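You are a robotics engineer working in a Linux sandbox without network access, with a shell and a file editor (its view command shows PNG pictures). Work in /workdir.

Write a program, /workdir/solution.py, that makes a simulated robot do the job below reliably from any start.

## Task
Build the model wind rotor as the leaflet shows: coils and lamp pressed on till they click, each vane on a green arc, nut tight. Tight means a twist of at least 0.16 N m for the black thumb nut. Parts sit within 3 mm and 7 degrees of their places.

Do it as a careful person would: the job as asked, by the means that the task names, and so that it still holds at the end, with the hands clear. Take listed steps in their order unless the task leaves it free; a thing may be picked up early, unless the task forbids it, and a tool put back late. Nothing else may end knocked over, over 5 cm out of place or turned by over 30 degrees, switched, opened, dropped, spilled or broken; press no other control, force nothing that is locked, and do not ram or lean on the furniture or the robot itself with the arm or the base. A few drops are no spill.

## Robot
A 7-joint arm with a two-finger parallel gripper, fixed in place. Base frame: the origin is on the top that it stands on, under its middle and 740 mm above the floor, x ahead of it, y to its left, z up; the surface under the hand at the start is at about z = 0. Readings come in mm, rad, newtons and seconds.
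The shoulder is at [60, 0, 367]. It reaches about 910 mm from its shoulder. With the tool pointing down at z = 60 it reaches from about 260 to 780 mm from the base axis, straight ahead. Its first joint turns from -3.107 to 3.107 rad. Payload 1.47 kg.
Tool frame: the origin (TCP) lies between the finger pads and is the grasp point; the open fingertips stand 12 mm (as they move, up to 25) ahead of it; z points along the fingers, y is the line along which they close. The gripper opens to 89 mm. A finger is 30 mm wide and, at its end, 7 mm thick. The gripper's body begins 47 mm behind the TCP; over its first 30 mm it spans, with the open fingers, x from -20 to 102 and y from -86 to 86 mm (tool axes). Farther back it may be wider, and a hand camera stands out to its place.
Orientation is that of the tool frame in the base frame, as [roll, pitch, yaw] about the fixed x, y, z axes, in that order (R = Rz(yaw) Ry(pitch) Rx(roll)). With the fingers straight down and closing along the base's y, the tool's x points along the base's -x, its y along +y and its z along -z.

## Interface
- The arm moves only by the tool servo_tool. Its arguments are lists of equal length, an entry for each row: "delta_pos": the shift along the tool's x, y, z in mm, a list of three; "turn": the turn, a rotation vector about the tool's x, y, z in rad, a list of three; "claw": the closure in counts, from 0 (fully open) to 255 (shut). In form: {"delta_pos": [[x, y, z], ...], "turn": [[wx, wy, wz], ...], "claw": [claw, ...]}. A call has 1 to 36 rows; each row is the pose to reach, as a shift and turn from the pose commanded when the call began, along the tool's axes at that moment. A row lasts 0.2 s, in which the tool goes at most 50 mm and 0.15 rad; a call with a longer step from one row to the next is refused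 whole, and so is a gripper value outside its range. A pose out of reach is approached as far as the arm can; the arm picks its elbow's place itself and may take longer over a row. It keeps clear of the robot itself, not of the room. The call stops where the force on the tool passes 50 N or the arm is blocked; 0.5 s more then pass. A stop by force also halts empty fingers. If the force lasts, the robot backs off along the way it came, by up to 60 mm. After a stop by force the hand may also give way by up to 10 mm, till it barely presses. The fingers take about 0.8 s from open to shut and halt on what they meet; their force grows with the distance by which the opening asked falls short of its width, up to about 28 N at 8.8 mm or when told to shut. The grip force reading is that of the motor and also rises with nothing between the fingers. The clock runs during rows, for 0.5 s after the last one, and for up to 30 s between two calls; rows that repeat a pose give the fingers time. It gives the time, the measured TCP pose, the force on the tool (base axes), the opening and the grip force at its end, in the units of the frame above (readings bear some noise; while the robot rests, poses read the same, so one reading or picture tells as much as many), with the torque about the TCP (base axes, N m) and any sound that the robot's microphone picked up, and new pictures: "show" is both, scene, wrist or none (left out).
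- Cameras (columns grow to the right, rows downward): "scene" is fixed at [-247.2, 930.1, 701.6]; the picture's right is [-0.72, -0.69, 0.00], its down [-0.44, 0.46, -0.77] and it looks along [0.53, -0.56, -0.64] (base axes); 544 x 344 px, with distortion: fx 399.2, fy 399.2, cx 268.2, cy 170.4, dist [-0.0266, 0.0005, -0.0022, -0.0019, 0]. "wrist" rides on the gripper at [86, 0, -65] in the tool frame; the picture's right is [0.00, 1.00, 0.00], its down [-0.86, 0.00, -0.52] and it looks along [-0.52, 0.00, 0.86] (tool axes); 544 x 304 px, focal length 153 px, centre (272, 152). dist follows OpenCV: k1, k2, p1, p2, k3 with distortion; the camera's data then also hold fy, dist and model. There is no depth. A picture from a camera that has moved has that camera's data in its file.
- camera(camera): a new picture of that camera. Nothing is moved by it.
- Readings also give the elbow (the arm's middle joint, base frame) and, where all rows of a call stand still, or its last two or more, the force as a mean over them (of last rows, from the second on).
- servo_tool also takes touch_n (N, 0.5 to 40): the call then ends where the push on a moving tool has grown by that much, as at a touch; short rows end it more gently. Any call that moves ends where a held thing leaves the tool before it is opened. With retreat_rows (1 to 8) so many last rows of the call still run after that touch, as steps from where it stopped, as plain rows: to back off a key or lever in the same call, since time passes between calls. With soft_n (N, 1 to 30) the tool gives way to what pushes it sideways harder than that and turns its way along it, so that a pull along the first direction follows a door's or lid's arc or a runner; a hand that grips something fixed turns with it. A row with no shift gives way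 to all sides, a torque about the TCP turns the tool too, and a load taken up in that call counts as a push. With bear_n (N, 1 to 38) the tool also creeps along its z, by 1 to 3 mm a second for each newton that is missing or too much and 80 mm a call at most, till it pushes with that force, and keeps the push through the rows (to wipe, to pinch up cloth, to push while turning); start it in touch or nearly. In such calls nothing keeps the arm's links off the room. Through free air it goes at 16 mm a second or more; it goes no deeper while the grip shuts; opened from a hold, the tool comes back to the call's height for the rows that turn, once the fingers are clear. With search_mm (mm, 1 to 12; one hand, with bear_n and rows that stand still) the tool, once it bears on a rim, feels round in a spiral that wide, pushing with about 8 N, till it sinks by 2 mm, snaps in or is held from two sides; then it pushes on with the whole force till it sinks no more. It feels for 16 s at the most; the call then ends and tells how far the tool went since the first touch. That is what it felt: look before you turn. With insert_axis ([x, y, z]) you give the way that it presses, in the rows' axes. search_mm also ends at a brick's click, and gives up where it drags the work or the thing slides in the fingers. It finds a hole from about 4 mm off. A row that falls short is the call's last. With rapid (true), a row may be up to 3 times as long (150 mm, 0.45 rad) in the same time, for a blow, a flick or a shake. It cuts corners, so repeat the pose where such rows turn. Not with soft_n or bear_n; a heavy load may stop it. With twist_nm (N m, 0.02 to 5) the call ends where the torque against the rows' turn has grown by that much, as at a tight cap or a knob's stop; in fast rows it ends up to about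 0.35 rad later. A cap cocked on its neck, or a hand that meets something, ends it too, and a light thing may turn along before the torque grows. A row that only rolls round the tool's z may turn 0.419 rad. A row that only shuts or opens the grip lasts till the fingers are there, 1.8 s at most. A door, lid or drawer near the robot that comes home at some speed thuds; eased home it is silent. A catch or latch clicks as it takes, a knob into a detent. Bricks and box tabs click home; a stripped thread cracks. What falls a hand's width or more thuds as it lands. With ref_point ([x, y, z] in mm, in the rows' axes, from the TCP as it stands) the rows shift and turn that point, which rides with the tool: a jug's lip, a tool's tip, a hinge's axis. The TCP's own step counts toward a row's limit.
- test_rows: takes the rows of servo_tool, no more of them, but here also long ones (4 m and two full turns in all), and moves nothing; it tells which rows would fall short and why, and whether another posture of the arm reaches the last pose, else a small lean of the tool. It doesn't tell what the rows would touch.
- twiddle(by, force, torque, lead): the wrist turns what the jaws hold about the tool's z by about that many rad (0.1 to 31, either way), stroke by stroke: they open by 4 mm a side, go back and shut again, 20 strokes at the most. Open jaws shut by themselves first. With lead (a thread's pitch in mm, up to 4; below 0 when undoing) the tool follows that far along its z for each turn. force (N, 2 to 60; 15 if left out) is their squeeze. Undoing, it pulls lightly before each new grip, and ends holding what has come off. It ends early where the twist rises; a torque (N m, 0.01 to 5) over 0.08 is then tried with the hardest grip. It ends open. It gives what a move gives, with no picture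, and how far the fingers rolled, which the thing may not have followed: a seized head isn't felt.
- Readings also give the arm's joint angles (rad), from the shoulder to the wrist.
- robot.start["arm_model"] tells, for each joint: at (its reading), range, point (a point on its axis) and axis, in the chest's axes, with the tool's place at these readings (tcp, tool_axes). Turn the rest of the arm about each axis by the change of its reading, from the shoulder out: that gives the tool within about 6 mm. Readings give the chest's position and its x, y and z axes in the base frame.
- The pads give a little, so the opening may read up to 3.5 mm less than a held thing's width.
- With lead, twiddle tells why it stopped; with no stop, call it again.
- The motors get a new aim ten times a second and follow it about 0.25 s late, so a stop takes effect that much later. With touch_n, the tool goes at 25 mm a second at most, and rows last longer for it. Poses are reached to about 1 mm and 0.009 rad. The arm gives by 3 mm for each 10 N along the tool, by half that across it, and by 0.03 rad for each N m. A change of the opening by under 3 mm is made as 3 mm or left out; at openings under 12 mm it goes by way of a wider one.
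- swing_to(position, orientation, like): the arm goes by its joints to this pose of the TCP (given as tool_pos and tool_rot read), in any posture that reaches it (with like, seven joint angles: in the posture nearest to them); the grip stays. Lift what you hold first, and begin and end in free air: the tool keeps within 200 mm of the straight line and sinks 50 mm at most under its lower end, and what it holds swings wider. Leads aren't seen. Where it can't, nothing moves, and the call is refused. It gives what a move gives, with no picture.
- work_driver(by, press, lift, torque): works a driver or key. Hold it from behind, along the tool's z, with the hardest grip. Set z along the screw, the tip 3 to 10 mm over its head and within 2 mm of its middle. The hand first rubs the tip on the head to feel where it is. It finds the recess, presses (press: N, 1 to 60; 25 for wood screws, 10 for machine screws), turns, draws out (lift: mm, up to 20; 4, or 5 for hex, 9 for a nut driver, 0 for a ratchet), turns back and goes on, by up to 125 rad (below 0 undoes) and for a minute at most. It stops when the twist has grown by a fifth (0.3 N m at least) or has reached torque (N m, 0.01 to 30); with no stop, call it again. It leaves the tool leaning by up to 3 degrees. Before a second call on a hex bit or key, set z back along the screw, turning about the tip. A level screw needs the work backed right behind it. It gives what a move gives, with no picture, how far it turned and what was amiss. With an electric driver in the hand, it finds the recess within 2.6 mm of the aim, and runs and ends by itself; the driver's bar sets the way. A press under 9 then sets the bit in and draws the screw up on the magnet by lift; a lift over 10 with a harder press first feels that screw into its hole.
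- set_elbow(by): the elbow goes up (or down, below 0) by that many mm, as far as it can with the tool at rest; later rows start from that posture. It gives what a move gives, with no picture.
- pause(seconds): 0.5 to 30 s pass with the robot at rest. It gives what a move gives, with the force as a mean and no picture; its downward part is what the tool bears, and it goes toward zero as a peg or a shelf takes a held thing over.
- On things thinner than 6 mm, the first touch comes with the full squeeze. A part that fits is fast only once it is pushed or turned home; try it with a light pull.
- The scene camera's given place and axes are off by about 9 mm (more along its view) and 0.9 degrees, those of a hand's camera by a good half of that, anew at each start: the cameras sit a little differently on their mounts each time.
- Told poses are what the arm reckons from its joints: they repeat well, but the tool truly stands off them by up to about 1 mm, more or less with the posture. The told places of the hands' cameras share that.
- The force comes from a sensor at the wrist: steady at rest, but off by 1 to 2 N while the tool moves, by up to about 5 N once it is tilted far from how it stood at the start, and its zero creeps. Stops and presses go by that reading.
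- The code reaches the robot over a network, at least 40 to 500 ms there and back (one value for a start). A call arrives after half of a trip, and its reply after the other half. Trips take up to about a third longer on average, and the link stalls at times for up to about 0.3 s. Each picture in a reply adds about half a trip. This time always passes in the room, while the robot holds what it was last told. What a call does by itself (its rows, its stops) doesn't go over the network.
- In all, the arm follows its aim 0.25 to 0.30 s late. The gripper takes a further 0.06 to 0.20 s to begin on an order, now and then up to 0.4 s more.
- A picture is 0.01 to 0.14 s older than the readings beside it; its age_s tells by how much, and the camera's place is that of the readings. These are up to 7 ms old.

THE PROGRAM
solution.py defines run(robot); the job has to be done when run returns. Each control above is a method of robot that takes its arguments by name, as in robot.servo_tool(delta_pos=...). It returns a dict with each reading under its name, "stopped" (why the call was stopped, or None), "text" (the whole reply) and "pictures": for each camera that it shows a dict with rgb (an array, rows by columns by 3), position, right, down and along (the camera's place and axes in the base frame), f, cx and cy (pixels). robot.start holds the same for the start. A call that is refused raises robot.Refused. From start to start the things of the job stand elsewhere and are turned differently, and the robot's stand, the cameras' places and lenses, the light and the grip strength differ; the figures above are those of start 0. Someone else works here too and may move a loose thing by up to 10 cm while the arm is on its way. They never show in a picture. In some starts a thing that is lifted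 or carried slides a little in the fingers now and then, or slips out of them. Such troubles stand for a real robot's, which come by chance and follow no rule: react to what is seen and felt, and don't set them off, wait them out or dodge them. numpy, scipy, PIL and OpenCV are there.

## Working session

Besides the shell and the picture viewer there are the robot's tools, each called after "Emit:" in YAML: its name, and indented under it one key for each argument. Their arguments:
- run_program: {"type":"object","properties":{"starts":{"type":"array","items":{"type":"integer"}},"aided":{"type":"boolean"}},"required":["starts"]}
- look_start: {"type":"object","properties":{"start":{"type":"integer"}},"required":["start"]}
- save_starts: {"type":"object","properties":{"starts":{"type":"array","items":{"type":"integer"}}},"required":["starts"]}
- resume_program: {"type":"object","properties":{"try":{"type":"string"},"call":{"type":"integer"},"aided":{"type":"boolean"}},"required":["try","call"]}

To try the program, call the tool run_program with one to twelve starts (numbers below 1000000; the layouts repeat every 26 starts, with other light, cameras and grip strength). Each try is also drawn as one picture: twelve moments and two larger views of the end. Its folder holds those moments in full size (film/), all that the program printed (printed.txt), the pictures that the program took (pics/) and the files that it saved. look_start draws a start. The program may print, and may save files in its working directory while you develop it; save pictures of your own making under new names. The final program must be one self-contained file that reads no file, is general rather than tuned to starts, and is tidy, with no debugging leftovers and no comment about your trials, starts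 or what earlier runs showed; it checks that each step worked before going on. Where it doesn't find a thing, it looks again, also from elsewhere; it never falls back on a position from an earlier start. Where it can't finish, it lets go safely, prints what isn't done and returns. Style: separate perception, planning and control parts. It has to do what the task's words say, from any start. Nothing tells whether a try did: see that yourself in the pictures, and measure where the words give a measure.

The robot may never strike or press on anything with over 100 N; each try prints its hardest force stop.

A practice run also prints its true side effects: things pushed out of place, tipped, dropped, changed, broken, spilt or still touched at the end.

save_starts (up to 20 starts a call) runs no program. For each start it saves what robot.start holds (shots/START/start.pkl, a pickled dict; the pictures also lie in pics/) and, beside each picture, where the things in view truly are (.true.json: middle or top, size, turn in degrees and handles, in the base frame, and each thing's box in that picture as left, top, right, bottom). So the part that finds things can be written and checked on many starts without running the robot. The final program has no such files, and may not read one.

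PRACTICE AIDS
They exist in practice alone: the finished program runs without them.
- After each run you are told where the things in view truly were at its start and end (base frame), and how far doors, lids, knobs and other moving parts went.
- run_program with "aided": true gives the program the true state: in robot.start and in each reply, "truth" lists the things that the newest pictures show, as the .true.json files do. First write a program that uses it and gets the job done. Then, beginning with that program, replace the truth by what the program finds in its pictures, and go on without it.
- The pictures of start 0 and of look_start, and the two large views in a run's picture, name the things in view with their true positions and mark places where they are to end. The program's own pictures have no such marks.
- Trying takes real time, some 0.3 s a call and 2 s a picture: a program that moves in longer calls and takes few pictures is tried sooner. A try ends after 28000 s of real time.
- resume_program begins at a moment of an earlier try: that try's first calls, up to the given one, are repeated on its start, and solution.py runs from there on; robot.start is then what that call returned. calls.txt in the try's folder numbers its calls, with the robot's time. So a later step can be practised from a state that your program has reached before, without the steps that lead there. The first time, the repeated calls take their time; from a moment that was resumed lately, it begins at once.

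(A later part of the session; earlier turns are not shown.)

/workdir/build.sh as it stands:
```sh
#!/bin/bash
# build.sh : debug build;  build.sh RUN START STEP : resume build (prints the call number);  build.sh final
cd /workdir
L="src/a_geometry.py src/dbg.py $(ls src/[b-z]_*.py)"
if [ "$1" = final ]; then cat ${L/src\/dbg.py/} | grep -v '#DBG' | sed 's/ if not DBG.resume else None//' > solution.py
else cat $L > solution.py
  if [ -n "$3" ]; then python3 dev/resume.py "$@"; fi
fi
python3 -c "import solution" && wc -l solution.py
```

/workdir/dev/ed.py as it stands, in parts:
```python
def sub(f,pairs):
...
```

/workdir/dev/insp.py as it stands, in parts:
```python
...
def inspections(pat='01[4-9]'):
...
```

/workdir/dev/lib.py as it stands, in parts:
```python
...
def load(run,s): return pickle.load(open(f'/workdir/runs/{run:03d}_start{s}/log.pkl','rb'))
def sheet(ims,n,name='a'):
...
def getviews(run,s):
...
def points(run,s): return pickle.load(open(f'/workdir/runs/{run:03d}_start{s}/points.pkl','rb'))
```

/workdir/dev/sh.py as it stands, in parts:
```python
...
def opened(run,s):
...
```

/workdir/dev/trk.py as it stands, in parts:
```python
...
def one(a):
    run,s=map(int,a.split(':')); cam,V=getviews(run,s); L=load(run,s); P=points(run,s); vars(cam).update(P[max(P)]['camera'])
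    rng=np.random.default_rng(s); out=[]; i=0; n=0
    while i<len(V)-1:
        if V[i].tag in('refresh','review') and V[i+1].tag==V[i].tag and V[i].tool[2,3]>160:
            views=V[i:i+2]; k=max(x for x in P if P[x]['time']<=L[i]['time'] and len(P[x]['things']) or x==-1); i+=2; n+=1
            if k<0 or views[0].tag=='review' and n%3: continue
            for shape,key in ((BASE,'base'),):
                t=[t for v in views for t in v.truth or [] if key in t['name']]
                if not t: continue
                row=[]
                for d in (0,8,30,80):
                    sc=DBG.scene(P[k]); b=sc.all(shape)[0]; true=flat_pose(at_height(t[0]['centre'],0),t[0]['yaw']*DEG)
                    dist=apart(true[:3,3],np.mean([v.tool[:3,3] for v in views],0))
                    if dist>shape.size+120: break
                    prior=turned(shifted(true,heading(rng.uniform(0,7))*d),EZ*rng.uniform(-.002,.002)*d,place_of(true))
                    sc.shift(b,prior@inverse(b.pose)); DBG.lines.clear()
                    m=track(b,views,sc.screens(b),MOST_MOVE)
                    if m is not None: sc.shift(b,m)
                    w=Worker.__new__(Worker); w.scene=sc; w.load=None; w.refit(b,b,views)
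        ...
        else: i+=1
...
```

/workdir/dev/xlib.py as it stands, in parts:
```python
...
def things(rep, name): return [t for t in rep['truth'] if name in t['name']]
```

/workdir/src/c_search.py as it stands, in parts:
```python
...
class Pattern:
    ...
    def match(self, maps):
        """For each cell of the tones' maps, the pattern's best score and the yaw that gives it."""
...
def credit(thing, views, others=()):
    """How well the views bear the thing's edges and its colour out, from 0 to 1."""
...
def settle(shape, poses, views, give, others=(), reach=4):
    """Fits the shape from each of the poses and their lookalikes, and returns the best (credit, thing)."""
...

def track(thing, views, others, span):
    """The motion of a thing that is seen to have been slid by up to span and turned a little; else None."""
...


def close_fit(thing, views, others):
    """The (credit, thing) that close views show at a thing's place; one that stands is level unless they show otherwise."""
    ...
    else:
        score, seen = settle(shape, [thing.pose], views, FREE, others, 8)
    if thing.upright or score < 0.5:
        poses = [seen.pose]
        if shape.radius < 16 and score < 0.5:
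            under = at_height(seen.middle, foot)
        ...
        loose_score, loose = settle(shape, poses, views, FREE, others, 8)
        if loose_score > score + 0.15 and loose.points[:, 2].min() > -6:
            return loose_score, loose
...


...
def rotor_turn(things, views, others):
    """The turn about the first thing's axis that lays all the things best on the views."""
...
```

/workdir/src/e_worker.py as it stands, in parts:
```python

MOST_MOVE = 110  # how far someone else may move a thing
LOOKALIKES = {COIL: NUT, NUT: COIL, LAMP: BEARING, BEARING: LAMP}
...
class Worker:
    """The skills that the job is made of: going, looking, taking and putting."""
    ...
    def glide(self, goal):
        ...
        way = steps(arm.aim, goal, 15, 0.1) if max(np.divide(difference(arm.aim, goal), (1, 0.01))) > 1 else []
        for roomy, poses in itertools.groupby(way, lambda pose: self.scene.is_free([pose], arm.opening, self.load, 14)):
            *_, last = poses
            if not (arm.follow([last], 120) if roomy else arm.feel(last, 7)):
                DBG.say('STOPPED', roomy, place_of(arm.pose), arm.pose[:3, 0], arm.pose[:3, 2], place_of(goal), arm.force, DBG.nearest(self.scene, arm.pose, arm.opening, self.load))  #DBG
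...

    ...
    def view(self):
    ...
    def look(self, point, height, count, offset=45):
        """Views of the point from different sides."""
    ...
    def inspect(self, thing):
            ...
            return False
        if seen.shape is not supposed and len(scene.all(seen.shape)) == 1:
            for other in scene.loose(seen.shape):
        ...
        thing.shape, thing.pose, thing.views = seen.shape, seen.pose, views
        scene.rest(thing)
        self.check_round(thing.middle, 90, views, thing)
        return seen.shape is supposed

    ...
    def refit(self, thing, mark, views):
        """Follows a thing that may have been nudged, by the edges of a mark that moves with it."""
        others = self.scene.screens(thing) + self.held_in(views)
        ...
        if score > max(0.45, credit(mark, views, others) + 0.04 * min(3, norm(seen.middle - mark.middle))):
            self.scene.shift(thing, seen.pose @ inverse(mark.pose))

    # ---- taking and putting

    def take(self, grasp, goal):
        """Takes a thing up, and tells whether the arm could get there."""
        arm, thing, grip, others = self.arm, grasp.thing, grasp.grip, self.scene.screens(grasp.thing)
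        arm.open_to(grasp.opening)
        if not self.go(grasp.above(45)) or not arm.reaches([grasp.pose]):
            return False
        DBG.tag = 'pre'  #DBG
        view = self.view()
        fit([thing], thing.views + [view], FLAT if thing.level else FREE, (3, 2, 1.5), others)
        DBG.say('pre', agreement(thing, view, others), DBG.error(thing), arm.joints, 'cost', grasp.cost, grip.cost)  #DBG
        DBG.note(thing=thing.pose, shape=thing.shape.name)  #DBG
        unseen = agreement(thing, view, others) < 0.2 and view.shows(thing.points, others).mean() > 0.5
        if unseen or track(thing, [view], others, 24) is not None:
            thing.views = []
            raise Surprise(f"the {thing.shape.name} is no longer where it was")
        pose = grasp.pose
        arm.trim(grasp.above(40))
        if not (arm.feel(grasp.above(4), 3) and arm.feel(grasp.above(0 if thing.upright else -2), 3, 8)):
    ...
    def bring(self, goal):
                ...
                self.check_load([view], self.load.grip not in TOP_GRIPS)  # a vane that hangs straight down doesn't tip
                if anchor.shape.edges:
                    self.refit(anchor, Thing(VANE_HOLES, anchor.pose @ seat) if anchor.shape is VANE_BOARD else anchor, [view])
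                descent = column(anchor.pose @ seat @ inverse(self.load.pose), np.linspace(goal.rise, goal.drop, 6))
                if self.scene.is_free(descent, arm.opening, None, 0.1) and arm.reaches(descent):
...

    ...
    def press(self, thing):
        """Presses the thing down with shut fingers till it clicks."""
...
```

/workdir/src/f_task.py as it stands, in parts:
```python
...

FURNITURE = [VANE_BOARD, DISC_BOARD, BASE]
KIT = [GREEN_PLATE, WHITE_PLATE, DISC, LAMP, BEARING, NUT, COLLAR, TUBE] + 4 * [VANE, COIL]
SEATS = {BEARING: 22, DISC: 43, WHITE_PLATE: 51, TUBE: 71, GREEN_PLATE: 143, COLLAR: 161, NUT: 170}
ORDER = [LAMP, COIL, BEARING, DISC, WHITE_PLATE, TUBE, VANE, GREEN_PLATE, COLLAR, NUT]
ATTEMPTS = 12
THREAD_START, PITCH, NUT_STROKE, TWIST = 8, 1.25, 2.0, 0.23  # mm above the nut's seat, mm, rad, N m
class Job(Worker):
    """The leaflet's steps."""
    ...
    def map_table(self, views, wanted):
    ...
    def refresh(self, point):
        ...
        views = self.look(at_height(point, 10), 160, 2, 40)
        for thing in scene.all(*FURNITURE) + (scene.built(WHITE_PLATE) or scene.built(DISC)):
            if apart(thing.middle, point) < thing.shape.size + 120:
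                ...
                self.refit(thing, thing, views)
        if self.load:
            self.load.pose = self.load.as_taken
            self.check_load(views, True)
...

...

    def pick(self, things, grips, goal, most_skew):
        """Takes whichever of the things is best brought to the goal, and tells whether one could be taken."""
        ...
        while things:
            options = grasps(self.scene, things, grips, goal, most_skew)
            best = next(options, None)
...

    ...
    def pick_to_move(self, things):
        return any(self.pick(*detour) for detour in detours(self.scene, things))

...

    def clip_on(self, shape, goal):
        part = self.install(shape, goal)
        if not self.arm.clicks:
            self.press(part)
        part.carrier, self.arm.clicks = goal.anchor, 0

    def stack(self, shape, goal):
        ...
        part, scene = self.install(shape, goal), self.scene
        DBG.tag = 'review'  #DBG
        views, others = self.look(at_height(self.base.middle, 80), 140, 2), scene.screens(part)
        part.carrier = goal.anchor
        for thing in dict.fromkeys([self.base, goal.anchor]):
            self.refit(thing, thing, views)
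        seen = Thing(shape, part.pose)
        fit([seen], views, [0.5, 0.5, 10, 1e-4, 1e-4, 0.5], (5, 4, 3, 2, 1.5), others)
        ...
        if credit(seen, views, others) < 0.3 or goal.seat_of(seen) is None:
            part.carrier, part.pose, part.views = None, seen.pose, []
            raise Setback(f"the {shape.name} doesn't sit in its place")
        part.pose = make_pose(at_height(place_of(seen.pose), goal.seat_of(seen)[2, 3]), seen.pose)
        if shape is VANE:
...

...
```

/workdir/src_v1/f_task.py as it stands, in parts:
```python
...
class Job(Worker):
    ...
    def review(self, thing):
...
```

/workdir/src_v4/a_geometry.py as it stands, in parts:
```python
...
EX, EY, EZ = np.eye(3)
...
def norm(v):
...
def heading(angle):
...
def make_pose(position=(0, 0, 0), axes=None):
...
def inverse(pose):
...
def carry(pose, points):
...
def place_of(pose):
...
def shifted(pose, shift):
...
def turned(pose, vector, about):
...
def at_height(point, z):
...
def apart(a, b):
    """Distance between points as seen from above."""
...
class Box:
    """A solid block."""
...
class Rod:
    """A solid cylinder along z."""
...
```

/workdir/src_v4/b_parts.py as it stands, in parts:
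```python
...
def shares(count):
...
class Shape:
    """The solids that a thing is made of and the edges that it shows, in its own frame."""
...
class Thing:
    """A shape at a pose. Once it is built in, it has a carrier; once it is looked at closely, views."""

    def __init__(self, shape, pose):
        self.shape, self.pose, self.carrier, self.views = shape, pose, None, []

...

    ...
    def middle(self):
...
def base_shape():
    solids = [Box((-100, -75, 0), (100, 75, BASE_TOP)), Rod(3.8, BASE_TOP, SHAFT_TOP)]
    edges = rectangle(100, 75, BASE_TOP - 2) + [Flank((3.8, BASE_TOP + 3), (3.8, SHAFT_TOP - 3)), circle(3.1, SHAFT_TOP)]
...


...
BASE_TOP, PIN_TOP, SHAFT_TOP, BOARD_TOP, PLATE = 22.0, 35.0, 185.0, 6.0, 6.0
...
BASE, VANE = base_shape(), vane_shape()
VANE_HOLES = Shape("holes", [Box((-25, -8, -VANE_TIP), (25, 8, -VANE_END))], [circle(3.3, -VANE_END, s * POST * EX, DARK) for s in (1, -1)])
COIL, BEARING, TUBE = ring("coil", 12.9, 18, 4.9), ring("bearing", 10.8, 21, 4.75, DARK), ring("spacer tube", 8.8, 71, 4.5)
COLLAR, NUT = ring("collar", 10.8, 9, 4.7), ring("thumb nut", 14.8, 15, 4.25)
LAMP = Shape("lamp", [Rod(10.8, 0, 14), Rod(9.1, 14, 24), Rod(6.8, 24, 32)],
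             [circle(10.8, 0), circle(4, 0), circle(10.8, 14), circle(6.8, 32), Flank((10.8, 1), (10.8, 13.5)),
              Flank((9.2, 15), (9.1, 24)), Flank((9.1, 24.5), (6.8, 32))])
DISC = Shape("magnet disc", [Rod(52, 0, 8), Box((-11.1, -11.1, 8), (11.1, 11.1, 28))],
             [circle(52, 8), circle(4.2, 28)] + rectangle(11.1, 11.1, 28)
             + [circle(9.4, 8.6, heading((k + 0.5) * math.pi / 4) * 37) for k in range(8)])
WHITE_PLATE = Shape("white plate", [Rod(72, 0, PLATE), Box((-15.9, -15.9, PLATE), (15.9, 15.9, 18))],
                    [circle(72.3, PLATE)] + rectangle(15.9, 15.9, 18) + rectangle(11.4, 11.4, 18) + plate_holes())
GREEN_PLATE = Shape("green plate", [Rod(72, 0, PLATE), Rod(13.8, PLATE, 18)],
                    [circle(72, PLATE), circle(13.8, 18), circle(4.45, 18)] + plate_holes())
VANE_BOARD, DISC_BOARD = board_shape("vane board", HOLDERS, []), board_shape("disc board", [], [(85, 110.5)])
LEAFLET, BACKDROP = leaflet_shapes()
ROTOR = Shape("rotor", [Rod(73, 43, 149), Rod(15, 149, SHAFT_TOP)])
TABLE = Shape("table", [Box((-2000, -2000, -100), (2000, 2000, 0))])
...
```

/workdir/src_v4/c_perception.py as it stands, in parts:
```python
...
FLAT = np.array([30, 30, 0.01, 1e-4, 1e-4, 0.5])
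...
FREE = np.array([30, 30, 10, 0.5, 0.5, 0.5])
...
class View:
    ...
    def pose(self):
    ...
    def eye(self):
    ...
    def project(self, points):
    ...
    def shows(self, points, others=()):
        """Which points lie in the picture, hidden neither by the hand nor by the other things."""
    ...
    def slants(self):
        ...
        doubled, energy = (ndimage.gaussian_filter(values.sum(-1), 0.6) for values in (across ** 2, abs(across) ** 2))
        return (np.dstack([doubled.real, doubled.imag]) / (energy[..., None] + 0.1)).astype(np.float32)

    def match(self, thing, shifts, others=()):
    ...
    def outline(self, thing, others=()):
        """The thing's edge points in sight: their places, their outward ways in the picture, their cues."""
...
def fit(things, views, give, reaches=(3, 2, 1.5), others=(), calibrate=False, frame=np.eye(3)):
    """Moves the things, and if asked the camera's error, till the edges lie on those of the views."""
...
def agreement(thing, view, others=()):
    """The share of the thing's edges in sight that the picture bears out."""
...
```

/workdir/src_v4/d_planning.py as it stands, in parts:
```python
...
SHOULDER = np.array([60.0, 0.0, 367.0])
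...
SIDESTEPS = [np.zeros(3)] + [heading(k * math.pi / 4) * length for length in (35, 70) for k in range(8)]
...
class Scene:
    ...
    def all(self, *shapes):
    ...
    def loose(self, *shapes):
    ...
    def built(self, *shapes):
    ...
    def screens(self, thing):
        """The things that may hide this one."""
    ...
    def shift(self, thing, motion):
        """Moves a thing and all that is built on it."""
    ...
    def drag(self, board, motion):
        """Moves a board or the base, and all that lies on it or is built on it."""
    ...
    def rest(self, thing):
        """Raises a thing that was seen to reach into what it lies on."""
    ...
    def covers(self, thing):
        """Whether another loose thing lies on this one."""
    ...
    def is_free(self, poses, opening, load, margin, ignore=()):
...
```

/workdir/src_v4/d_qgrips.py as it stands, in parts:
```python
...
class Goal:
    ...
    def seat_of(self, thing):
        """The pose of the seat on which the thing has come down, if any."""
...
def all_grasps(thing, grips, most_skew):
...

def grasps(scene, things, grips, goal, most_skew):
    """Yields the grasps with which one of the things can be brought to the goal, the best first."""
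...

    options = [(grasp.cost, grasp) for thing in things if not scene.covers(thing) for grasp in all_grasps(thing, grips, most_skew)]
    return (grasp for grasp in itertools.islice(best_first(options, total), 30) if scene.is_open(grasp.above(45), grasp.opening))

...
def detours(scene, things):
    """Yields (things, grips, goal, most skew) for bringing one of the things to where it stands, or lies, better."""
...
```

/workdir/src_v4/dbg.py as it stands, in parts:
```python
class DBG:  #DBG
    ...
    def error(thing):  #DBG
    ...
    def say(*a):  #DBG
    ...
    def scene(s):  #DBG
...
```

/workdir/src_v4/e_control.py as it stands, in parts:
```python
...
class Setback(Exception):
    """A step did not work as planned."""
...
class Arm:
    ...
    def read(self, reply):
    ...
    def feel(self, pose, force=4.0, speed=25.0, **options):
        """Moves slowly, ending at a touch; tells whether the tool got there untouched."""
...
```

```bash
cd /workdir && cat > /tmp/e.py <<'EOF'
exec(open('dev/ed.py').read())
sub('c_search.py',[(('def track(thing','def close_fit'),'''def track(group, views, span):
    """The motion of the group's first thing, if it is seen to have slid by up to span with the rest on it; else None."""
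    def moved(motion):
        return [Thing(thing.shape, motion @ thing.pose) for thing in group]

    def score(motion):
        thing, *riders = moved(motion)
        return credit(thing, views, riders)

    def likeliest(angle):
        turn = turned(np.eye(4), EZ * angle, group[0].middle)
        thing, *riders = moved(turn)
        thing, *riders = moved(shifted(turn, shifts[sum(view.match(thing, shifts, riders) for view in views).argmax()]))
        fit([thing], views, FLAT, (4, 3, 2, 1.5), riders)
        return thing.pose @ inverse(group[0].pose)

    before = score(np.eye(4))
    if before > 0.55:
        return None
    shifts = np.array([(x, y, 0) for x, y in itertools.product(np.arange(-span, span, 2.5), repeat=2) if math.hypot(x, y) < span])
    motion = max(map(likeliest, (shares(group[0].shape.size / 10) - 0.5) * 0.5), key=score)
    DBG.say('track', group[0].shape.name, before, score(motion), moved(motion)[0].middle - group[0].middle, DBG.error(moved(motion)[0]))  #DBG
    return motion if score(motion) > max(0.45, before + 0.15) else None


''')])
sub('c_perception.py',[('''        return (np.dstack([doubled.real, doubled.imag]) / (energy[..., None] + 0.1)).astype(np.float32)
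''','''        pixels = np.indices(energy.shape)[::-1].reshape(2, -1).T
        rays = np.column_stack([pixels - self.centre, np.full(len(pixels), self.focal)])
        doubled *= self.shows(carry(self.pose, 3 * rays)).reshape(energy.shape) / (energy + 0.1)
        return np.dstack([doubled.real, doubled.imag]).astype(np.float32)
''')])
EOF
python3 /tmp/e.py; sed -i 's/m=track(b,views,sc.screens(b),MOST_MOVE)/m=track([b]+sc.built(*KIT),views,MOST_MOVE)/' dev/trk.py; time OMP_NUM_THREADS=1 timeout 550 python3 dev/trk.py 21:60 21:66 21:51 21:41 22:48 22:56 | cut -c1-100 | grep -E "[0-9][0-9]\(|[3-9]\("
```

```text
21:66 #105 review step 10 d31:   1(0.70)   1(0.70)  30(0.10)  80(0.17)
21:60 #58 review step 7 d32:   0(0.73)   0(0.73)   0(0.73)  40(0.48)
21:60 #71 review step 9 d32:   0(0.51)   0(0.51)   0(0.51)   6(0.45)
21:60 #94 review step 11 d32:   0(0.64)   0(0.64)  30(0.21)   0(0.65)
21:60 #102 refresh step 12 d270:   2(0.69)  12(0.58)   2(0.69)   2(0.69)
21:60 #143 review step 15 d32:   0(0.68)   0(0.68)   0(0.68)  80(0.05)
21:51 #45 refresh step 1 d57:   0(0.53)   0(0.53)   0(0.54)  80(0.13)
21:51 #47 refresh step 1 d48:   1(0.57)   1(0.57)  30(0.17)   1(0.57)
21:51 #72 refresh step 1 d118:   0(0.66)   1(0.71)   1(0.73)  80(0.12)
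21:51 #76 refresh step 1 d125:   1(0.84)   8(0.57)   1(0.85)   1(0.85)
21:41 #39 refresh step 2 d86:   0(0.79)   0(0.79)  30(0.17)   0(0.79)
21:41 #62 review step 6 d32:   0(0.73)   0(0.73)   0(0.73)   8(0.50)
21:41 #78 review step 9 d31:   0(0.40)   8(0.25)  30(0.15)  80(0.19)
21:41 #108 review step 12 d32:   1(0.67)  21(0.53)   1(0.67)   1(0.67)
21:41 #130 review step 15 d31:   0(0.57)   0(0.60)   0(0.59)  80(0.06)
22:48 #55 refresh step 2 d62:   1(0.85)   1(0.85)   1(0.85)  80(0.16)
22:48 #72 refresh step 2 d56:   1(0.86)   1(0.86)   1(0.86)  80(0.11)
22:48 #101 refresh step 2 d61:   1(0.84)   1(0.84)   1(0.84)  80(0.15)
22:56 #78 review step 9 d31:   0(0.41)   8(0.29)  30(0.14)  80(0.05)
22:56 #96 refresh step 10 d166:   2(0.85)   2(0.85)   7(0.84)  22(0.76)
22:56 #98 refresh step 10 d185:   2(0.73)   2(0.73)   2(0.73)   6(0.51)
22:56 #110 refresh step 10 d77:   1(0.60)   1(0.60)  30(0.07)   0(0.59)
22:56 #143 refresh step 12 d76:   1(0.59)   1(0.61)  30(0.11)   1(0.61)
22:56 #146 review step 12 d82:   0(0.57)   8(0.26)  30(0.07)  80(0.07)
22:56 #149 refresh step 12 d99:   0(0.73)   0(0.73)   3(0.60)   0(0.73)
22:56 #160 refresh step 12 d143:   2(0.80)   2(0.80)   2(0.80)  85(0.48)
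22:56 #164 refresh step 12 d174:   2(0.78)   2(0.78)  30(0.11)   2(0.78)
22:56 #188 refresh step 12 d83:   0(0.64)   0(0.65)  30(0.10)   1(0.61)
22:56 #192 refresh step 12 d35:   0(0.63)   0(0.67)   0(0.68)  95(0.61)
22:56 #194 refresh step 12 d56:   1(0.65)   1(0.69)  30(0.10)   1(0.67)
22:56 #196 refresh step 12 d107:   1(0.58)   1(0.58)   1(0.58)  80(0.28)
22:56 #202 refresh step 12 d275:   1(0.69)   3(0.76)   3(0.76)   3(0.75)
22:56 #213 refresh step 12 d91:   0(0.53)   1(0.55)  30(0.14)  80(0.19)
real	2m25.944s
user	4m8.832s
sys	0m10.651s
```

```bash
cd /workdir && cat > /tmp/s.py <<'EOF'
exec(open('/workdir/dev/sh.py').read().split("if __name__")[0])
ims=[]
for run,s,i,k in ((21,41,78,10),(21,41,79,10),(21,66,105,11),(21,66,106,11)):
    cam,V,L,P=opened(run,s); sc=DBG.scene(P[k]); v=V[i]; b=sc.all(BASE)[0]
    im=(255*(v.rgb/255)**.7).astype('u1')
    for x,y in v.project(v.outline(b,sc.built(*KIT))[0]).round().astype(int): im[y,x]=(255,0,255)
    ims.append(im)
sheet(ims,2)
EOF
python3 /tmp/s.py
```

```text
(no output)
```

View /workdir/v/a.png

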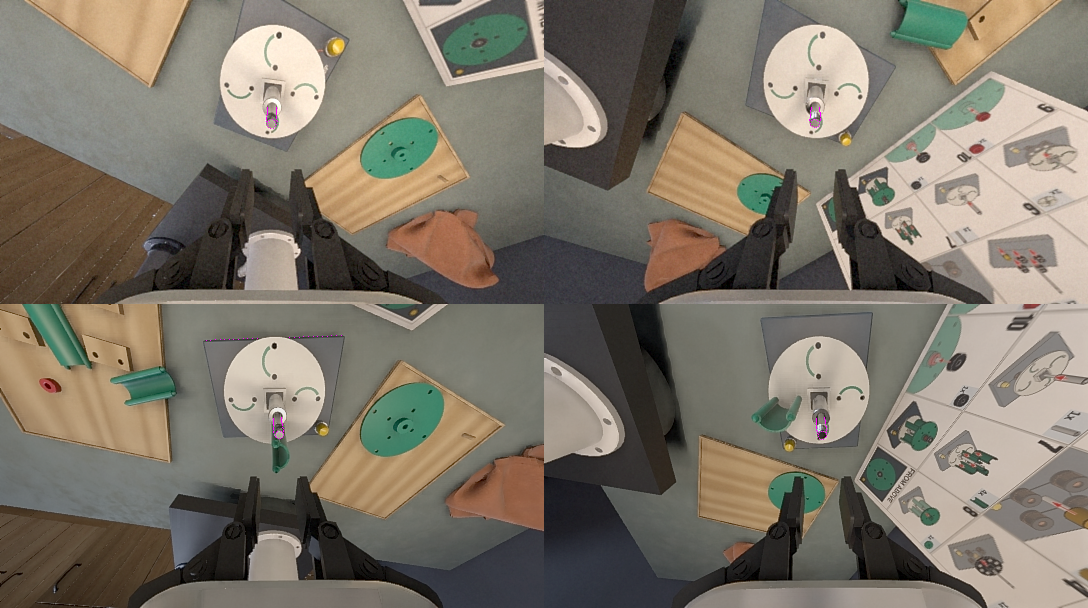

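```bash
cd /workdir && cat > /tmp/e.py <<'EOF'
exec(open('dev/ed.py').read())
sub('b_parts.py',[('''    solids = [Box((-100, -75, 0), (100, 75, BASE_TOP)), Rod(3.8, BASE_TOP, SHAFT_TOP)]''','''    solids = [Box((-100, -75, 0), (100, 75, BASE_TOP - 2)), Box((-97, -72, 0), (97, 72, BASE_TOP)), Rod(3.8, BASE_TOP, SHAFT_TOP)]''')])
EOF
python3 /tmp/e.py; time OMP_NUM_THREADS=1 timeout 550 python3 dev/trk.py 21:60 21:66 21:51 21:41 22:48 22:56 > /tmp/o.txt; wc -l /tmp/o.txt; cut -c1-100 /tmp/o.txt| grep -E "[0-9][0-9]\(|[3-9]\("; awk '{print $7}' /tmp/o.txt | sort | tr '\n' ' '
```

```text
51 /tmp/o.txt
21:60 #71 review step 9 d32:   0(0.63)   0(0.64)   0(0.64)   6(0.47)
21:60 #143 review step 15 d32:   1(0.72)   1(0.72)   1(0.72)  80(0.09)
21:41 #130 review step 15 d31:   0(0.57)   0(0.60)   0(0.60)  80(0.16)
22:56 #96 refresh step 10 d166:   2(0.88)   2(0.88)   2(0.89)  80(0.10)
22:56 #146 review step 12 d82:   0(0.75)   0(0.75)   0(0.75)  80(0.08)
22:56 #196 refresh step 12 d107:   1(0.53)   1(0.54)   1(0.54)  80(0.21)
22:56 #213 refresh step 12 d91:   0(0.62)   0(0.63)  30(0.09)   0(0.62)
0(0.57) 0(0.57) 0(0.59) 0(0.62) 0(0.63) 0(0.63) 0(0.64) 0(0.65) 0(0.67) 0(0.69) 0(0.73) 0(0.74) 0(0.75) 0(0.77) 0(0.77) 0(0.79) 0(0.79) 0(0.79) 0(0.79) 0(0.80) 0(0.80) 0(0.81) 0(0.81) 0(0.85) 1(0.53) 1(0.57) 1(0.66) 1(0.71) 1(0.71) 1(0.72) 1(0.74) 1(0.76) 1(0.77) 1(0.79) 1(0.80) 1(0.81) 1(0.82) 1(0.82) 1(0.83) 1(0.84) 1(0.86) 1(0.86) 1(0.86) 1(0.87) 1(0.87) 2(0.67) 2(0.69) 2(0.73) 2(0.85) 2(0.85) 2(0.88) 
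real	3m0.308s
user	5m12.551s
sys	0m14.299s
```

```bash
cd /workdir; cat > dev/grips.py <<'EOF'
# all recorded grasps of lying vanes: roll of pads to chord, hollow up?, result
exec(open('/workdir/dev/lib.py').read())
import re
for d in sorted(glob.glob('/workdir/runs/0[2-9]*_start*')):
    run,s=int(d.split('/')[-1][:3]),d.split('start')[1]
    if run<int(sys.argv[1]): continue
    try: lines=open(d+'/say.txt').read().split('\n'); L=load(run,s)
    except Exception: continue
    for k,l in enumerate(lines):
        m=re.match(r'\S+ #(\d+) pre .* cost (\S+) (\S+)',l)
        if not m: continue
        e=L[int(m[1])]
        if e.get('shape')!='vane' or abs(e['thing'][2,2])>.9: continue
        T,H=e['thing'],e['pose']; y=T[:3,:3].T@H[:3,1]
        res=next((x for x in lines[k+1:k+6] if 'gripped' in x or 'SETBACK' in x),'')
        roll=abs(math.degrees(math.atan(y[1]/y[0])))
        if roll>5 or float(m[3])>.6 or 'gripped 4' not in res: print(run,s,m[1],'r%.0f'%apart(T[:3,3],SHOULDER),'up' if T[2,1]<0 else 'dn','vroll %.0f'%math.degrees(math.asin(abs(T[2,0]))),'roll %.0f skew %.0f'%(roll,abs(math.degrees(math.asin(y[2])))),'cost',m[3],res.split(' ',2)[-1][:60])
        else: print('.',end='')
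EOF
python3 dev/grips.py 20
```

```text
..20 15 108 r614 dn vroll 14 roll 12 skew 0 cost 0.86 gripped 42.9 [ 1.3 0.5 -1.3] [-1.1 -2.4 0.2]
.20 15 159 r274 up vroll 1 roll 12 skew 0 cost 1.34 gripped 42.3 [ 0.5 -0. -1.2] [-0.7 -2.3 0.7]
20 15 164 r273 up vroll 12 roll 0 skew 0 cost 0.7 gripped 43.5 [0. 0.1 0.2] [-1. -2.1 0.8]
.........20 18 90 r591 dn vroll 7 roll 1 skew 0 cost 0.71 gripped 43.8 [ 1.4 -0.5 -1.1] [-0.2 0.5 0.4]
20 18 100 r615 dn vroll 7 roll 0 skew 13 cost 0.68 gripped 44.8 [ 1. -0.3 -1.3] [-0.1 0.1 0.6]
..20 19 100 r605 dn vroll 13 roll 13 skew 0 cost 0.87 gripped 42.3 [ 1.2 0.3 -0.6] [-1.5 -0.2 5.3]
.20 19 120 r631 dn vroll 15 roll 11 skew 0 cost 1.51 gripped 42.3 [ 0.5 -0.2 -1.2] [-0.2 2.5 4.5]
......20 21 86 r376 dn vroll 0 roll 0 skew 0 cost 0.7 gripped 43.5 [ 1.5 -0.2 -1.2] [ 0.6 0.8 -0.6]
...20 21 156 r158 up vroll 7 roll 12 skew 0 cost 0.55 gripped 42.8 [ 1. -0.1 -2.2] [ 0. -0.4 -0.6]
20 21 166 r286 up vroll 18 roll 2 skew 0 cost 0.7 gripped 43.5 [ 1. -0. -1.4] [-0.8 -1.4 -0.7]
.20 21 199 r667 dn vroll 1 roll 1 skew 0 cost 0.7 gripped 43.5 [ 1. -0. -1.2] [ 0.2 0.1 -1. ]
....21 22 113 r620 dn vroll 2 roll 3 skew 26 cost 0.91 gripped 6.1 [ 0.8 -0.2 1.3] [ 0.6 -0.9 6.8]
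21 22 118 r630 up vroll 14 roll 1 skew 0 cost 0.5 gripped 37.6 [-1.3 -0.4 1.4] [ 0.2 -0.5 2. ]
21 22 127 r628 up vroll 15 roll 2 skew 0 cost 0.41 SETBACK the fingers met something on their way to the vane
21 22 132 r624 dn vroll 12 roll 13 skew 13 cost 0.86 SETBACK the fingers met something on their way to the vane
21 22 137 r630 up vroll 35 roll 13 skew 0 cost 1.51 gripped 0.0 [-2.8 -0.9 1.8] [ 0.5 -0.6 9.1]
21 22 142 r629 dn vroll 1 roll 3 skew 0 cost 0.72 SETBACK the fingers met something on their way to the vane
21 22 147 r629 dn vroll 3 roll 5 skew 0 cost 1.28 SETBACK the fingers met something on their way to the vane
21 22 152 r629 dn vroll 10 roll 7 skew 13 cost 1.14 SETBACK the fingers met something on their way to the vane
21 22 157 r629 dn vroll 19 roll 1 skew 0 cost 0.5 gripped 0.0 [-1. -0.5 0.9] [-0.1 -0.1 12.1]
21 22 162 r629 dn vroll 4 roll 0 skew 0 cost 0.72 SETBACK the fingers met something on their way to the vane
21 22 167 r630 dn vroll 5 roll 5 skew 0 cost 1.34 SETBACK the fingers met something on their way to the vane
...21 41 112 r703 dn vroll 16 roll 11 skew 13 cost 1.06 gripped 38.0 [ 1. -0.4 -1.5] [-1.3 -0.1 10. ]
..21 57 80 r517 dn vroll 4 roll 1 skew 0 cost 0.92 gripped 43.7 [-1.9 -0.1 -1.9] [ 0.5 0. -0.1]
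21 57 90 r409 dn vroll 0 roll 3 skew 13 cost 0.72 gripped 45.6 [-1.2 -0. -1.4] [ 0.5 -0.1 0.4]
21 57 95 r407 dn vroll 2 roll 1 skew 0 cost 1.01 gripped 43.7 [ 1.7 0.3 -1.1] [ 0.5 -0.3 0.2]
21 57 105 r477 dn vroll 3 roll 0 skew 0 cost 0.92 gripped 43.7 [-0. 0.1 0.1] [ 0.3 -0.2 0. ]
21 57 109 r418 dn vroll 1 roll 3 skew 0 cost 0.72 gripped 43.7 [-1. 0.3 -1.2] [-0.1 -0.5 2.5]
.21 60 85 r816 dn vroll 17 roll 12 skew 13 cost 1.18 gripped 42.8 [ 2.2 0.2 -1.3] [1.7 1.5 5.5]
21 60 100 r600 dn vroll 39 roll 23 skew 12 cost 2.54 gripped 38.4 [ 0.6 0.6 -1.5] [-1.7 2.3 2.7]
........22 52 78 r712 dn vroll 1 roll 0 skew 0 cost 1.7 gripped 28.3 [-0.5 -0.1 -1.6] [-0.7 -0.6 9.6]
22 52 84 r714 dn vroll 3 roll 1 skew 13 cost 1.7 gripped 28.3 [ 0.5 0.5 -0.9] [ 0.4 -0.1 9.7]
22 52 90 r769 dn vroll 6 roll 2 skew 26 cost 0.72 gripped 44.4 [-1. 0.6 -1.7] [ 1.5 -0.6 4.1]
22 52 98 r480 dn vroll 2 roll 0 skew 0 cost 0.72 gripped 43.7 [-1.4 0.1 -1.2] [0.5 1.3 2.5]
22 52 131 r696 dn vroll 27 roll 12 skew 0 cost 1.51 SETBACK the vane is no longer where it was
22 52 143 r700 dn vroll 45 roll 25 skew 0 cost 3.19 SETBACK the vane is no longer where it was
22 52 149 r507 up vroll 29 roll 12 skew 0 cost 1.08 gripped 42.3 [-1.6 -0.3 -1.6] [0.7 0.8 0.5]
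22 52 163 r701 dn vroll 44 roll 25 skew 0 cost 2.54 SETBACK the vane is no longer where it was
22 52 186 r692 dn vroll 13 roll 0 skew 0 cost 0.98 gripped 43.7 [-0.2 0.3 1.4] [0.7 1.1 0.1]
22 52 248 r575 up vroll 2 roll 0 skew 0 cost 0.19 SETBACK the fingers met something on their way to the vane
22 52 254 r576 up vroll 3 roll 0 skew 0 cost 0.41 SETBACK the fingers met something on their way to the vane
....22 54 113 r364 up vroll 0 roll 4 skew 0 cost 0.61 gripped 43.5 [-0.6 -0.1 -2.3] [-0.1 0.8 0.8]
22 54 123 r568 up vroll 29 roll 12 skew 0 cost 1.14 gripped 42.9 [ 0.9 -0.2 -2. ] [-1.2 1.9 -1.3]
22 54 183 r376 up vroll 0 roll 12 skew 0 cost 0.96 gripped 42.9 [-1.1 0.3 -1.5] [-0.4 -1.8 3.1]
..22 56 102 r292 dn vroll 3 roll 0 skew 0 cost 0.72 gripped 43.5 [-0.9 0.2 -0.1] [-0.4 0.6 0.7]
22 56 126 r521 up vroll 1 roll 11 skew 0 cost 0.82 gripped 42.9 [ 0.8 0.3 -2.1] [1.2 0.2 3.4]
.....22 58 81 r626 dn vroll 0 roll 0 skew 0 cost 0.68 gripped 43.6 [ 1.5 -0.7 -1.3] [-0.3 3.2 4.3]
22 58 91 r801 dn vroll 18 roll 12 skew 0 cost 1.7 gripped 42.8 [ 1.6 0.3 -1.5] [0. 3. 1.4]
22 58 101 r658 dn vroll 8 roll 2 skew 13 cost 1.15 gripped 43.6 [ 0.5 -1.1 -0.7] [-0.3 0.5 0.5]
22 58 105 r500 dn vroll 1 roll 0 skew 0 cost 0.82 gripped 43.6 [ 1.7 0.2 -0.9] [-2.2 0.3 3.5]
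22 58 130 r357 up vroll 28 roll 12 skew 0 cost 1.08 SETBACK the fingers met something on their way to the vane
22 58 136 r292 dn vroll 23 roll 1 skew 3 cost 0.5 SETBACK the fingers met something on their way to the vane
22 58 142 r289 dn vroll 13 roll 0 skew 0 cost 0.65 gripped 43.6 [ 1. -0. -2.6] [-1.3 0. 0.8]
.22 58 172 r356 up vroll 46 roll 25 skew 1 cost 3.17 SETBACK the fingers met something on their way to the vane
22 58 180 r399 up vroll 25 roll 0 skew 0 cost 0.78 gripped 43.6 [ 0.8 0.2 -1.4] [-1.5 1.1 1.3]
.22 58 229 r432 up vroll 46 roll 25 skew 0 cost 2.9 SETBACK the fingers met something on their way to the vane
.
```

```bash
cd /workdir && cat > /tmp/e.py <<'EOF'
exec(open('dev/ed.py').read())
sub('b_parts.py',[('''Once it is built in, it has a carrier; once it is looked at closely, views."""''','''Once it is built in, it has a carrier; once it is looked at closely, views and their credit."""'''),
('''self.shape, self.pose, self.carrier, self.views = shape, pose, None, []''','''self.shape, self.pose, self.carrier, self.views, self.credit = shape, pose, None, [], 0.0''')])
sub('c_search.py',[('''        score, seen = settle(shape, [thing.pose], views, FREE, others, 8)
    if thing.upright or score < 0.5:
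        poses = [seen.pose]
''','''        score, seen = settle(shape, [thing.pose], views, FREE, others, 8)
    if thing.upright or score < 0.62:
        poses = [seen.pose] + [shifted(thing.pose, aside / 4) for aside in SIDESTEPS[1:9] if not thing.upright]
'''),
('''        if loose_score > score + 0.15 and''','''        if loose_score > score + (0.15 if thing.upright else 0.03) and''')])
sub('e_worker.py',[(('''        if seen.shape is not supposed and len(''','''        scene.rest(thing)
        self.check_round'''),'''        thing.shape, thing.pose, thing.views, thing.credit = seen.shape, seen.pose, views, score
        if seen.shape is not supposed and len(scene.all(seen.shape)) > KIT.count(seen.shape):
            surplus = min(scene.loose(seen.shape), key=lambda other: (other.credit, apart(other.middle, thing.middle)))
            surplus.shape, surplus.views, surplus.credit = supposed, [], 0.0
            if surplus is thing:
                scene.things.remove(thing)
                return False
'''),
('''        unseen = agreement(thing, view, others) < 0.2 and view.shows(thing.points, others).mean() > 0.5
        if unseen or track(thing, [view], others, 24) is not None:
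''','''        if agreement(thing, view, others) < 0.2 and view.shows(thing.points, others).mean() > 0.5:
'''),
('''        """Follows a thing that may have been nudged, by the edges of a mark that moves with it."""''',
 '''        """Follows a thing that may have been nudged, by the edges of a mark on it; tells whether the mark is seen."""'''),
('''            self.scene.shift(thing, seen.pose @ inverse(mark.pose))
''','''            self.scene.shift(thing, seen.pose @ inverse(mark.pose))
        return score > 0.33

    def follow(self, thing, views):
        """Follows the base or a board that may have been slid; tells whether it is seen."""
        riders = self.scene.built(*KIT) if thing.shape is BASE else []
        motion = track([thing] + riders, views, MOST_MOVE if thing.shape is BASE else MOST_DRAG)
        if motion is not None:
            self.scene.drag(thing, motion)
        return self.refit(thing, thing, views)

    def check_base(self):
        """Looks where the base is now, and returns the views."""
        base = self.scene.all(BASE)[0]
        DBG.tag = 'review'  #DBG
        for height, count in (140, 2), (210, 3):
            views = self.look(at_height(base.middle, 80), height, count)
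            if self.follow(base, views):
                return views
        raise Setback("the base isn't where it was")
'''),
('''                if anchor.shape.edges:
                    self.refit(anchor, Thing(VANE_HOLES, anchor.pose @ seat) if anchor.shape is VANE_BOARD else anchor, [view])
''','''                if anchor.shape is VANE_BOARD:
                    self.refit(anchor, Thing(VANE_HOLES, anchor.pose @ seat), [view])
                elif anchor.shape is not TABLE and not self.refit(anchor, anchor, [view]) and len(self.scene.mishaps) < 2:
                    raise Setback(f"the {anchor.shape.name} isn't where it was")
'''),
('''MOST_MOVE = 110  # how far someone else may move a thing''','''MOST_MOVE, MOST_DRAG = 110, 40  # how far someone else may move a thing, and the hand a board'''),
('''        for roomy, poses in itertools.groupby(way, lambda pose: self.scene.is_free([pose], arm.opening, self.load, 14)):
            *_, last = poses
            if not (arm.follow([last], 120) if roomy else arm.feel(last, 7)):''',
'''        speed = 40 if goal[2, 3] < arm.aim[2, 3] - 10 else 120
        for roomy, poses in itertools.groupby(way, lambda pose: self.scene.is_free([pose], arm.opening, self.load, 14)):
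            *_, last = poses
            if not (arm.follow([last], speed) if roomy else arm.feel(last, 7)):'''),
])
sub('b_parts.py',[('''ROTOR = Shape(''','''FURNITURE = [VANE_BOARD, DISC_BOARD, BASE]
KIT = [GREEN_PLATE, WHITE_PLATE, DISC, LAMP, BEARING, NUT, COLLAR, TUBE] + 4 * [VANE, COIL]
ROTOR = Shape(''')])
sub('d_qgrips.py',[('''def grasps(scene, things, grips, goal, most_skew):''','''def grasps(scene, things, grips, goal, most_skew, most_cost=math.inf):'''),
('''    options = [(grasp.cost, grasp) for thing in things if not scene.covers(thing) for grasp in all_grasps(thing, grips, most_skew)]''',
'''    options = [(grasp.cost, grasp) for thing in things if not scene.covers(thing)
               for grasp in all_grasps(thing, grips, most_skew) if grasp.cost < most_cost]''')])
sub('f_task.py',[(('FURNITURE = [','SEATS = '),''),
(('''        for thing in scene.all(*FURNITURE) + (scene.built''','''        if self.load:
            self.load.pose'''),'''        for thing in scene.all(*FURNITURE):
            if apart(thing.middle, point) < thing.shape.size + 120 and not self.follow(thing, views) and thing is self.base:
                self.check_base()
        for rotor in scene.built(WHITE_PLATE) or scene.built(DISC):
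            if apart(rotor.middle, point) < 190:
                scene.shift(rotor, rotor_turn([rotor] + scene.built(VANE), views, scene.built(TUBE, GREEN_PLATE)))
                self.refit(rotor, rotor, views)
'''),
('''    def pick(self, things, grips, goal, most_skew):''','''    def pick(self, things, grips, goal, most_skew, most_cost=math.inf):'''),
('''grasps(self.scene, things, grips, goal, most_skew)''','''grasps(self.scene, things, grips, goal, most_skew, most_cost)'''),
('''        return any(self.pick(*detour) for detour in detours(self.scene, things))''',
'''        """Takes one of the things to move it, with a sure grip if there is one, and tells whether one could be taken."""
        return any(self.pick(*detour, most_cost) for most_cost in (SURE_COST, math.inf) for detour in detours(self.scene, things))'''),
('''ATTEMPTS = 12''','''ATTEMPTS, SURE_COST = 12, 1.3'''),
('''        if not self.arm.clicks:
            self.press(part)''','''        if not self.arm.clicks:
            self.check_base()
            self.press(part)'''),
('''        DBG.tag = 'review'  #DBG
        views, others = self.look(at_height(self.base.middle, 80), 140, 2), scene.screens(part)
        part.carrier = goal.anchor
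        for thing in dict.fromkeys([self.base, goal.anchor]):
            self.refit(thing, thing, views)
''','''        seat = inverse(goal.anchor.pose) @ part.pose
        views, others = self.check_base(), scene.screens(part)
        self.refit(goal.anchor, goal.anchor, views)
        part.pose = goal.anchor.pose @ seat
'''),
('''            part.carrier, part.pose, part.views = None, seen.pose, []''','''            part.pose, part.views = seen.pose, []'''),
('''        part.pose = make_pose(at_height(place_of(seen.pose), goal.seat_of(seen)[2, 3]), seen.pose)''','''        part.pose, part.carrier = make_pose(at_height(place_of(seen.pose), goal.seat_of(seen)[2, 3]), seen.pose), goal.anchor'''),
])
EOF
python3 /tmp/e.py; ./build.sh; cat dev/insp.py
```

```text
2363 solution.py
# all close inspections of the runs: (name, views, thing as fitted, error to truth or None, score, scene)
exec(open('/workdir/dev/lib.py').read()); import re,collections
def inspections(pat='01[4-9]'):
    for d in sorted(glob.glob(f'/workdir/runs/{pat}_start*')):
        run,s=int(d.split('/')[-1][:3]),int(d.split('start')[1].split('_')[0])
        try: cam,V=getviews(run,s); L=load(run,s); P=points(run,s)
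        except Exception as e: continue
        if (run,s)==(17,13): continue
        vars(cam).update(P[max(P)]['camera'])
        for line in open(d+'/say.txt'):
            w=line.split()
            if len(w)>2 and w[2]=='inspect':
                i=int(w[1][1:]); e=re.findall(r'ERR\[([^\]]*)\]',line); e=norm(np.array(e[0].split(),float)) if e else -1
                if 'thing' in L[i]: yield f'{run}:{s}:{i}',[v for v in V[i-1:i+1] if v.tag=='inspect'],Thing(NM[L[i]['shape']],L[i]['thing']),e,float(re.findall(r' (0\.\d+) \[',line)[0]),DBG.scene(P[min(L[i]['step'],max(P))])
```

```bash
cd /workdir && cat > /tmp/e.py <<'EOF'
exec(open('dev/ed.py').read())
sub('f_task.py',[('''    def clip_on(self, shape, goal):''','''    def review(self, part, goal):
        """Looks where the goal's anchor is now, with the part that was put on it, and returns the views."""
        seat = inverse(goal.anchor.pose) @ part.pose
        views = self.check_base()
        self.refit(goal.anchor, goal.anchor, views)
        part.pose = goal.anchor.pose @ seat
        return views

    def clip_on(self, shape, goal):'''),
('''            self.check_base()
            self.press(part)''','''            self.review(part, goal)
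            self.press(part)'''),
(('''        seat = inverse(goal.anchor.pose) @ part.pose
        views, others''','''        seen = Thing(shape, part.pose)'''),'''        views, others = self.review(part, goal), scene.screens(part)
''')])
EOF
python3 /tmp/e.py; ./build.sh; cat > dev/cf.py <<'EOF'
# close_fit of lying vanes from disturbed priors
exec(open('/workdir/dev/insp.py').read())
from multiprocessing import Pool
def one(pat):
    rng=np.random.default_rng(1); n=bad=0; t=time.time()
    for name,views,thing,e,score,sc in inspections(pat):
        if thing.shape is VANE and not thing.upright and 0<=e<2.5 and score>.65 and len(views)==2:
            for k in range(2):
                prior=turned(shifted(thing.pose,heading(rng.uniform(0,7))*rng.uniform(6,15)+EZ*rng.uniform(-5,5)),EZ*rng.uniform(-.15,.15),thing.middle)
                s,seen=close_fit(Thing(VANE,prior),views,[]); n+=1
                if norm(seen.middle-thing.middle)>2.5 or seen.pose[:3,1]@thing.pose[:3,1]<.98: bad+=1; print(name,'%.2f -> %.2f'%(score,s),np.round(seen.middle-thing.middle),'%.2f'%(seen.pose[:3,1]@thing.pose[:3,1]))
    print(pat,n,bad,time.time()-t)
with Pool(2) as p: p.map(one,sys.argv[1:],1)
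EOF
OMP_NUM_THREADS=1 timeout 550 python3 dev/cf.py 021 022
```

```text
2368 solution.py
```

```bash
cd /workdir && pkill -f cf.py; free -m | head -2; OMP_NUM_THREADS=1 timeout 200 python3 -u dev/cf.py 021 022
```

```text
               total        used        free      shared  buff/cache   available
Mem:            3984         318        3715          13         150        3666
22:48:23 0.75 -> 0.65 [ 0. -3. -4.] 0.93
21:57:104 0.87 -> 0.78 [ 0.  2. -1.] 0.96
22:54:177 0.76 -> 0.63 [ 1. -0. 11.] -1.00
021 56 1 58.67516827583313
022 82 2 103.43232679367065
```

```bash
cd /workdir && sed -i 's/if thing.upright or score < 0.62:/if thing.upright or score < 0.68:/' src/c_search.py && cat > dev/trk2.py <<'EOF'
exec(open('/workdir/dev/lib.py').read())
from multiprocessing import Pool
def one(a):
    run,s=map(int,a.split(':')); cam,V=getviews(run,s); L=load(run,s); P=points(run,s); vars(cam).update(P[max(P)]['camera'])
    rng=np.random.default_rng(s); out=[]; i=0
    while i<len(V)-1:
        if V[i].tag=='refresh' and V[i+1].tag==V[i].tag and V[i].tool[2,3]>160:
            views=V[i:i+2]; k=max(x for x in P if P[x]['time']<=L[i]['time'] and len(P[x]['things']) or x==-1); i+=2
            if k<0: continue
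            for shape in (VANE_BOARD,DISC_BOARD):
                row=[]
                for d in (0,8,25):
                    sc=DBG.scene(P[k]); b=sc.all(shape)[0]; true=b.pose
                    dist=apart(true[:3,3],np.mean([v.tool[:3,3] for v in views],0))
                    if dist>shape.size+120: break
                    sc.drag(b,turned(shifted(true,heading(rng.uniform(0,7))*d),EZ*rng.uniform(-.003,.003)*d,place_of(true))@inverse(b.pose))
                    w=Worker.__new__(Worker); w.scene=sc; w.load=None; w.follow(b,views)
                    row.append((apart(b.middle,true[:3,3]),credit(b,views,sc.screens(b))))
                if row: out.append('\n%s #%d %s step %d d%.0f: '%(a,i-2,shape.name,k,dist)+' '.join('%3.0f(%.2f)'%r for r in row) if max(row)[0]>3.5 else '.')
            for v in views: v.toned=None; vars(v).pop('slants',0)
        else: i+=1
    print(''.join(out),flush=True)
with Pool(2) as p: p.map(one,sys.argv[1:],1)
EOF
time OMP_NUM_THREADS=1 timeout 550 python3 dev/trk2.py 21:60 21:22 21:41 22:52 22:77 21:57
```

```text
..
21:60 #87 vane board step 11 d78:   5(0.72)   5(0.72)   5(0.72)..
..
.
21:22 #114 vane board step 13 d143:  32(0.80)  32(0.80)  25(0.07)
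21:22 #119 vane board step 13 d195:  29(0.74)  29(0.74)  29(0.74)
21:22 #123 vane board step 13 d207:  30(0.76)  30(0.76)  30(0.76)
21:22 #128 vane board step 13 d169:  30(0.78)  30(0.78)  30(0.78)
21:22 #133 vane board step 13 d162:  29(0.83)  29(0.83)  29(0.83)
21:22 #138 vane board step 13 d200:  27(0.78)  27(0.77)  27(0.78)
21:22 #143 vane board step 13 d162:  27(0.78)  27(0.78)  25(0.09)
21:22 #148 vane board step 13 d153:  29(0.75)  29(0.75)  29(0.75)
21:22 #153 vane board step 13 d167:  28(0.83)  28(0.83)  25(0.11)
21:22 #158 vane board step 13 d198:  27(0.75)  27(0.75)  27(0.75)
21:22 #163 vane board step 13 d162:  27(0.77)  27(0.77)  27(0.77)
......
.
..
22:52 #86 vane board step 10 d55:   5(0.79)   5(0.79)   5(0.79)
22:52 #93 vane board step 10 d266:   6(0.78)   6(0.78)   6(0.78).
22:52 #107 disc board step 10 d313:   0(0.32)   8(0.22)  25(0.09)
22:52 #117 vane board step 10 d292:   5(0.73)   5(0.73)   5(0.73)........
22:52 #241 vane board step 12 d223:  35(0.65)  35(0.65)  25(0.07)
22:52 #244 vane board step 12 d194:  36(0.48)  36(0.48)  36(0.48)
22:52 #250 vane board step 12 d88:  42(0.77)   8(0.18)  42(0.77)
22:52 #256 vane board step 12 d95:  43(0.79)  42(0.78)  25(0.09)..
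real	0m56.760s
user	1m37.950s
sys	0m8.065s
```

```bash
cd /workdir && sed -i 's/MOST_MOVE, MOST_DRAG = 110, 40/MOST_MOVE, MOST_DRAG = 110, 60/' src/e_worker.py && cat > /tmp/m.py <<'EOF'
exec(open('/workdir/dev/lib.py').read())
import resource
cam,V=getviews(22,77); P=points(22,77); vars(cam).update(P[1]['camera']); V=V[:11]
print(resource.getrusage(0).ru_maxrss/1e3)
j=Job.__new__(Job); t=time.time(); j.map_table(V,KIT); print(time.time()-t,resource.getrusage(0).ru_maxrss/1e3)
print([(t.shape.name,t.middle.round().tolist()) for t in j.scene.things[2:]])
EOF
OMP_NUM_THREADS=1 python3 /tmp/m.py; T=400 OMP_NUM_THREADS=1 timeout 500 python3 dev/mock.py 0 6
```

```text
309.456
19.549418210983276 402.84
[('vane board', [314.0, 195.0, 7.0]), ('disc board', [280.0, -436.0, 14.0]), ('base', [266.0, -157.0, 93.0]), ('leaflet', [566.0, -42.0, 135.0]), ('backdrop', [706.0, -42.0, 442.0]), ('green plate', [355.0, -381.0, 15.0]), ('white plate', [204.0, -383.0, 15.0]), ('magnet disc', [280.0, -505.0, 20.0]), ('vane', [386.0, 311.0, 21.0]), ('vane', [477.0, 192.0, 16.0]), ('vane', [274.0, 100.0, 17.0]), ('vane', [426.0, 223.0, 31.0]), ('lamp', [265.0, 310.0, 22.0]), ('bearing', [106.0, 538.0, 11.0]), ('thumb nut', [380.0, 83.0, 14.0]), ('coil', [217.0, 306.0, 15.0]), ('coil', [185.0, 165.0, 15.0]), ('coil', [139.0, 278.0, 9.0]), ('coil', [197.0, 41.0, 9.0]), ('collar', [263.0, 224.0, 11.0]), ('spacer tube', [370.0, -538.0, 42.0])]
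6 cpu 40 sim 1049 calls 587 pics 136 noroute 3 The rotor is built. | 
0 cpu 101 sim 1218 calls 679 pics 160 noroute 4 The rotor is built. | 
```

```bash
cd /workdir && ./build.sh && rm -rf src_v4 && cp -r src src_v4
```

```text
2368 solution.py
```

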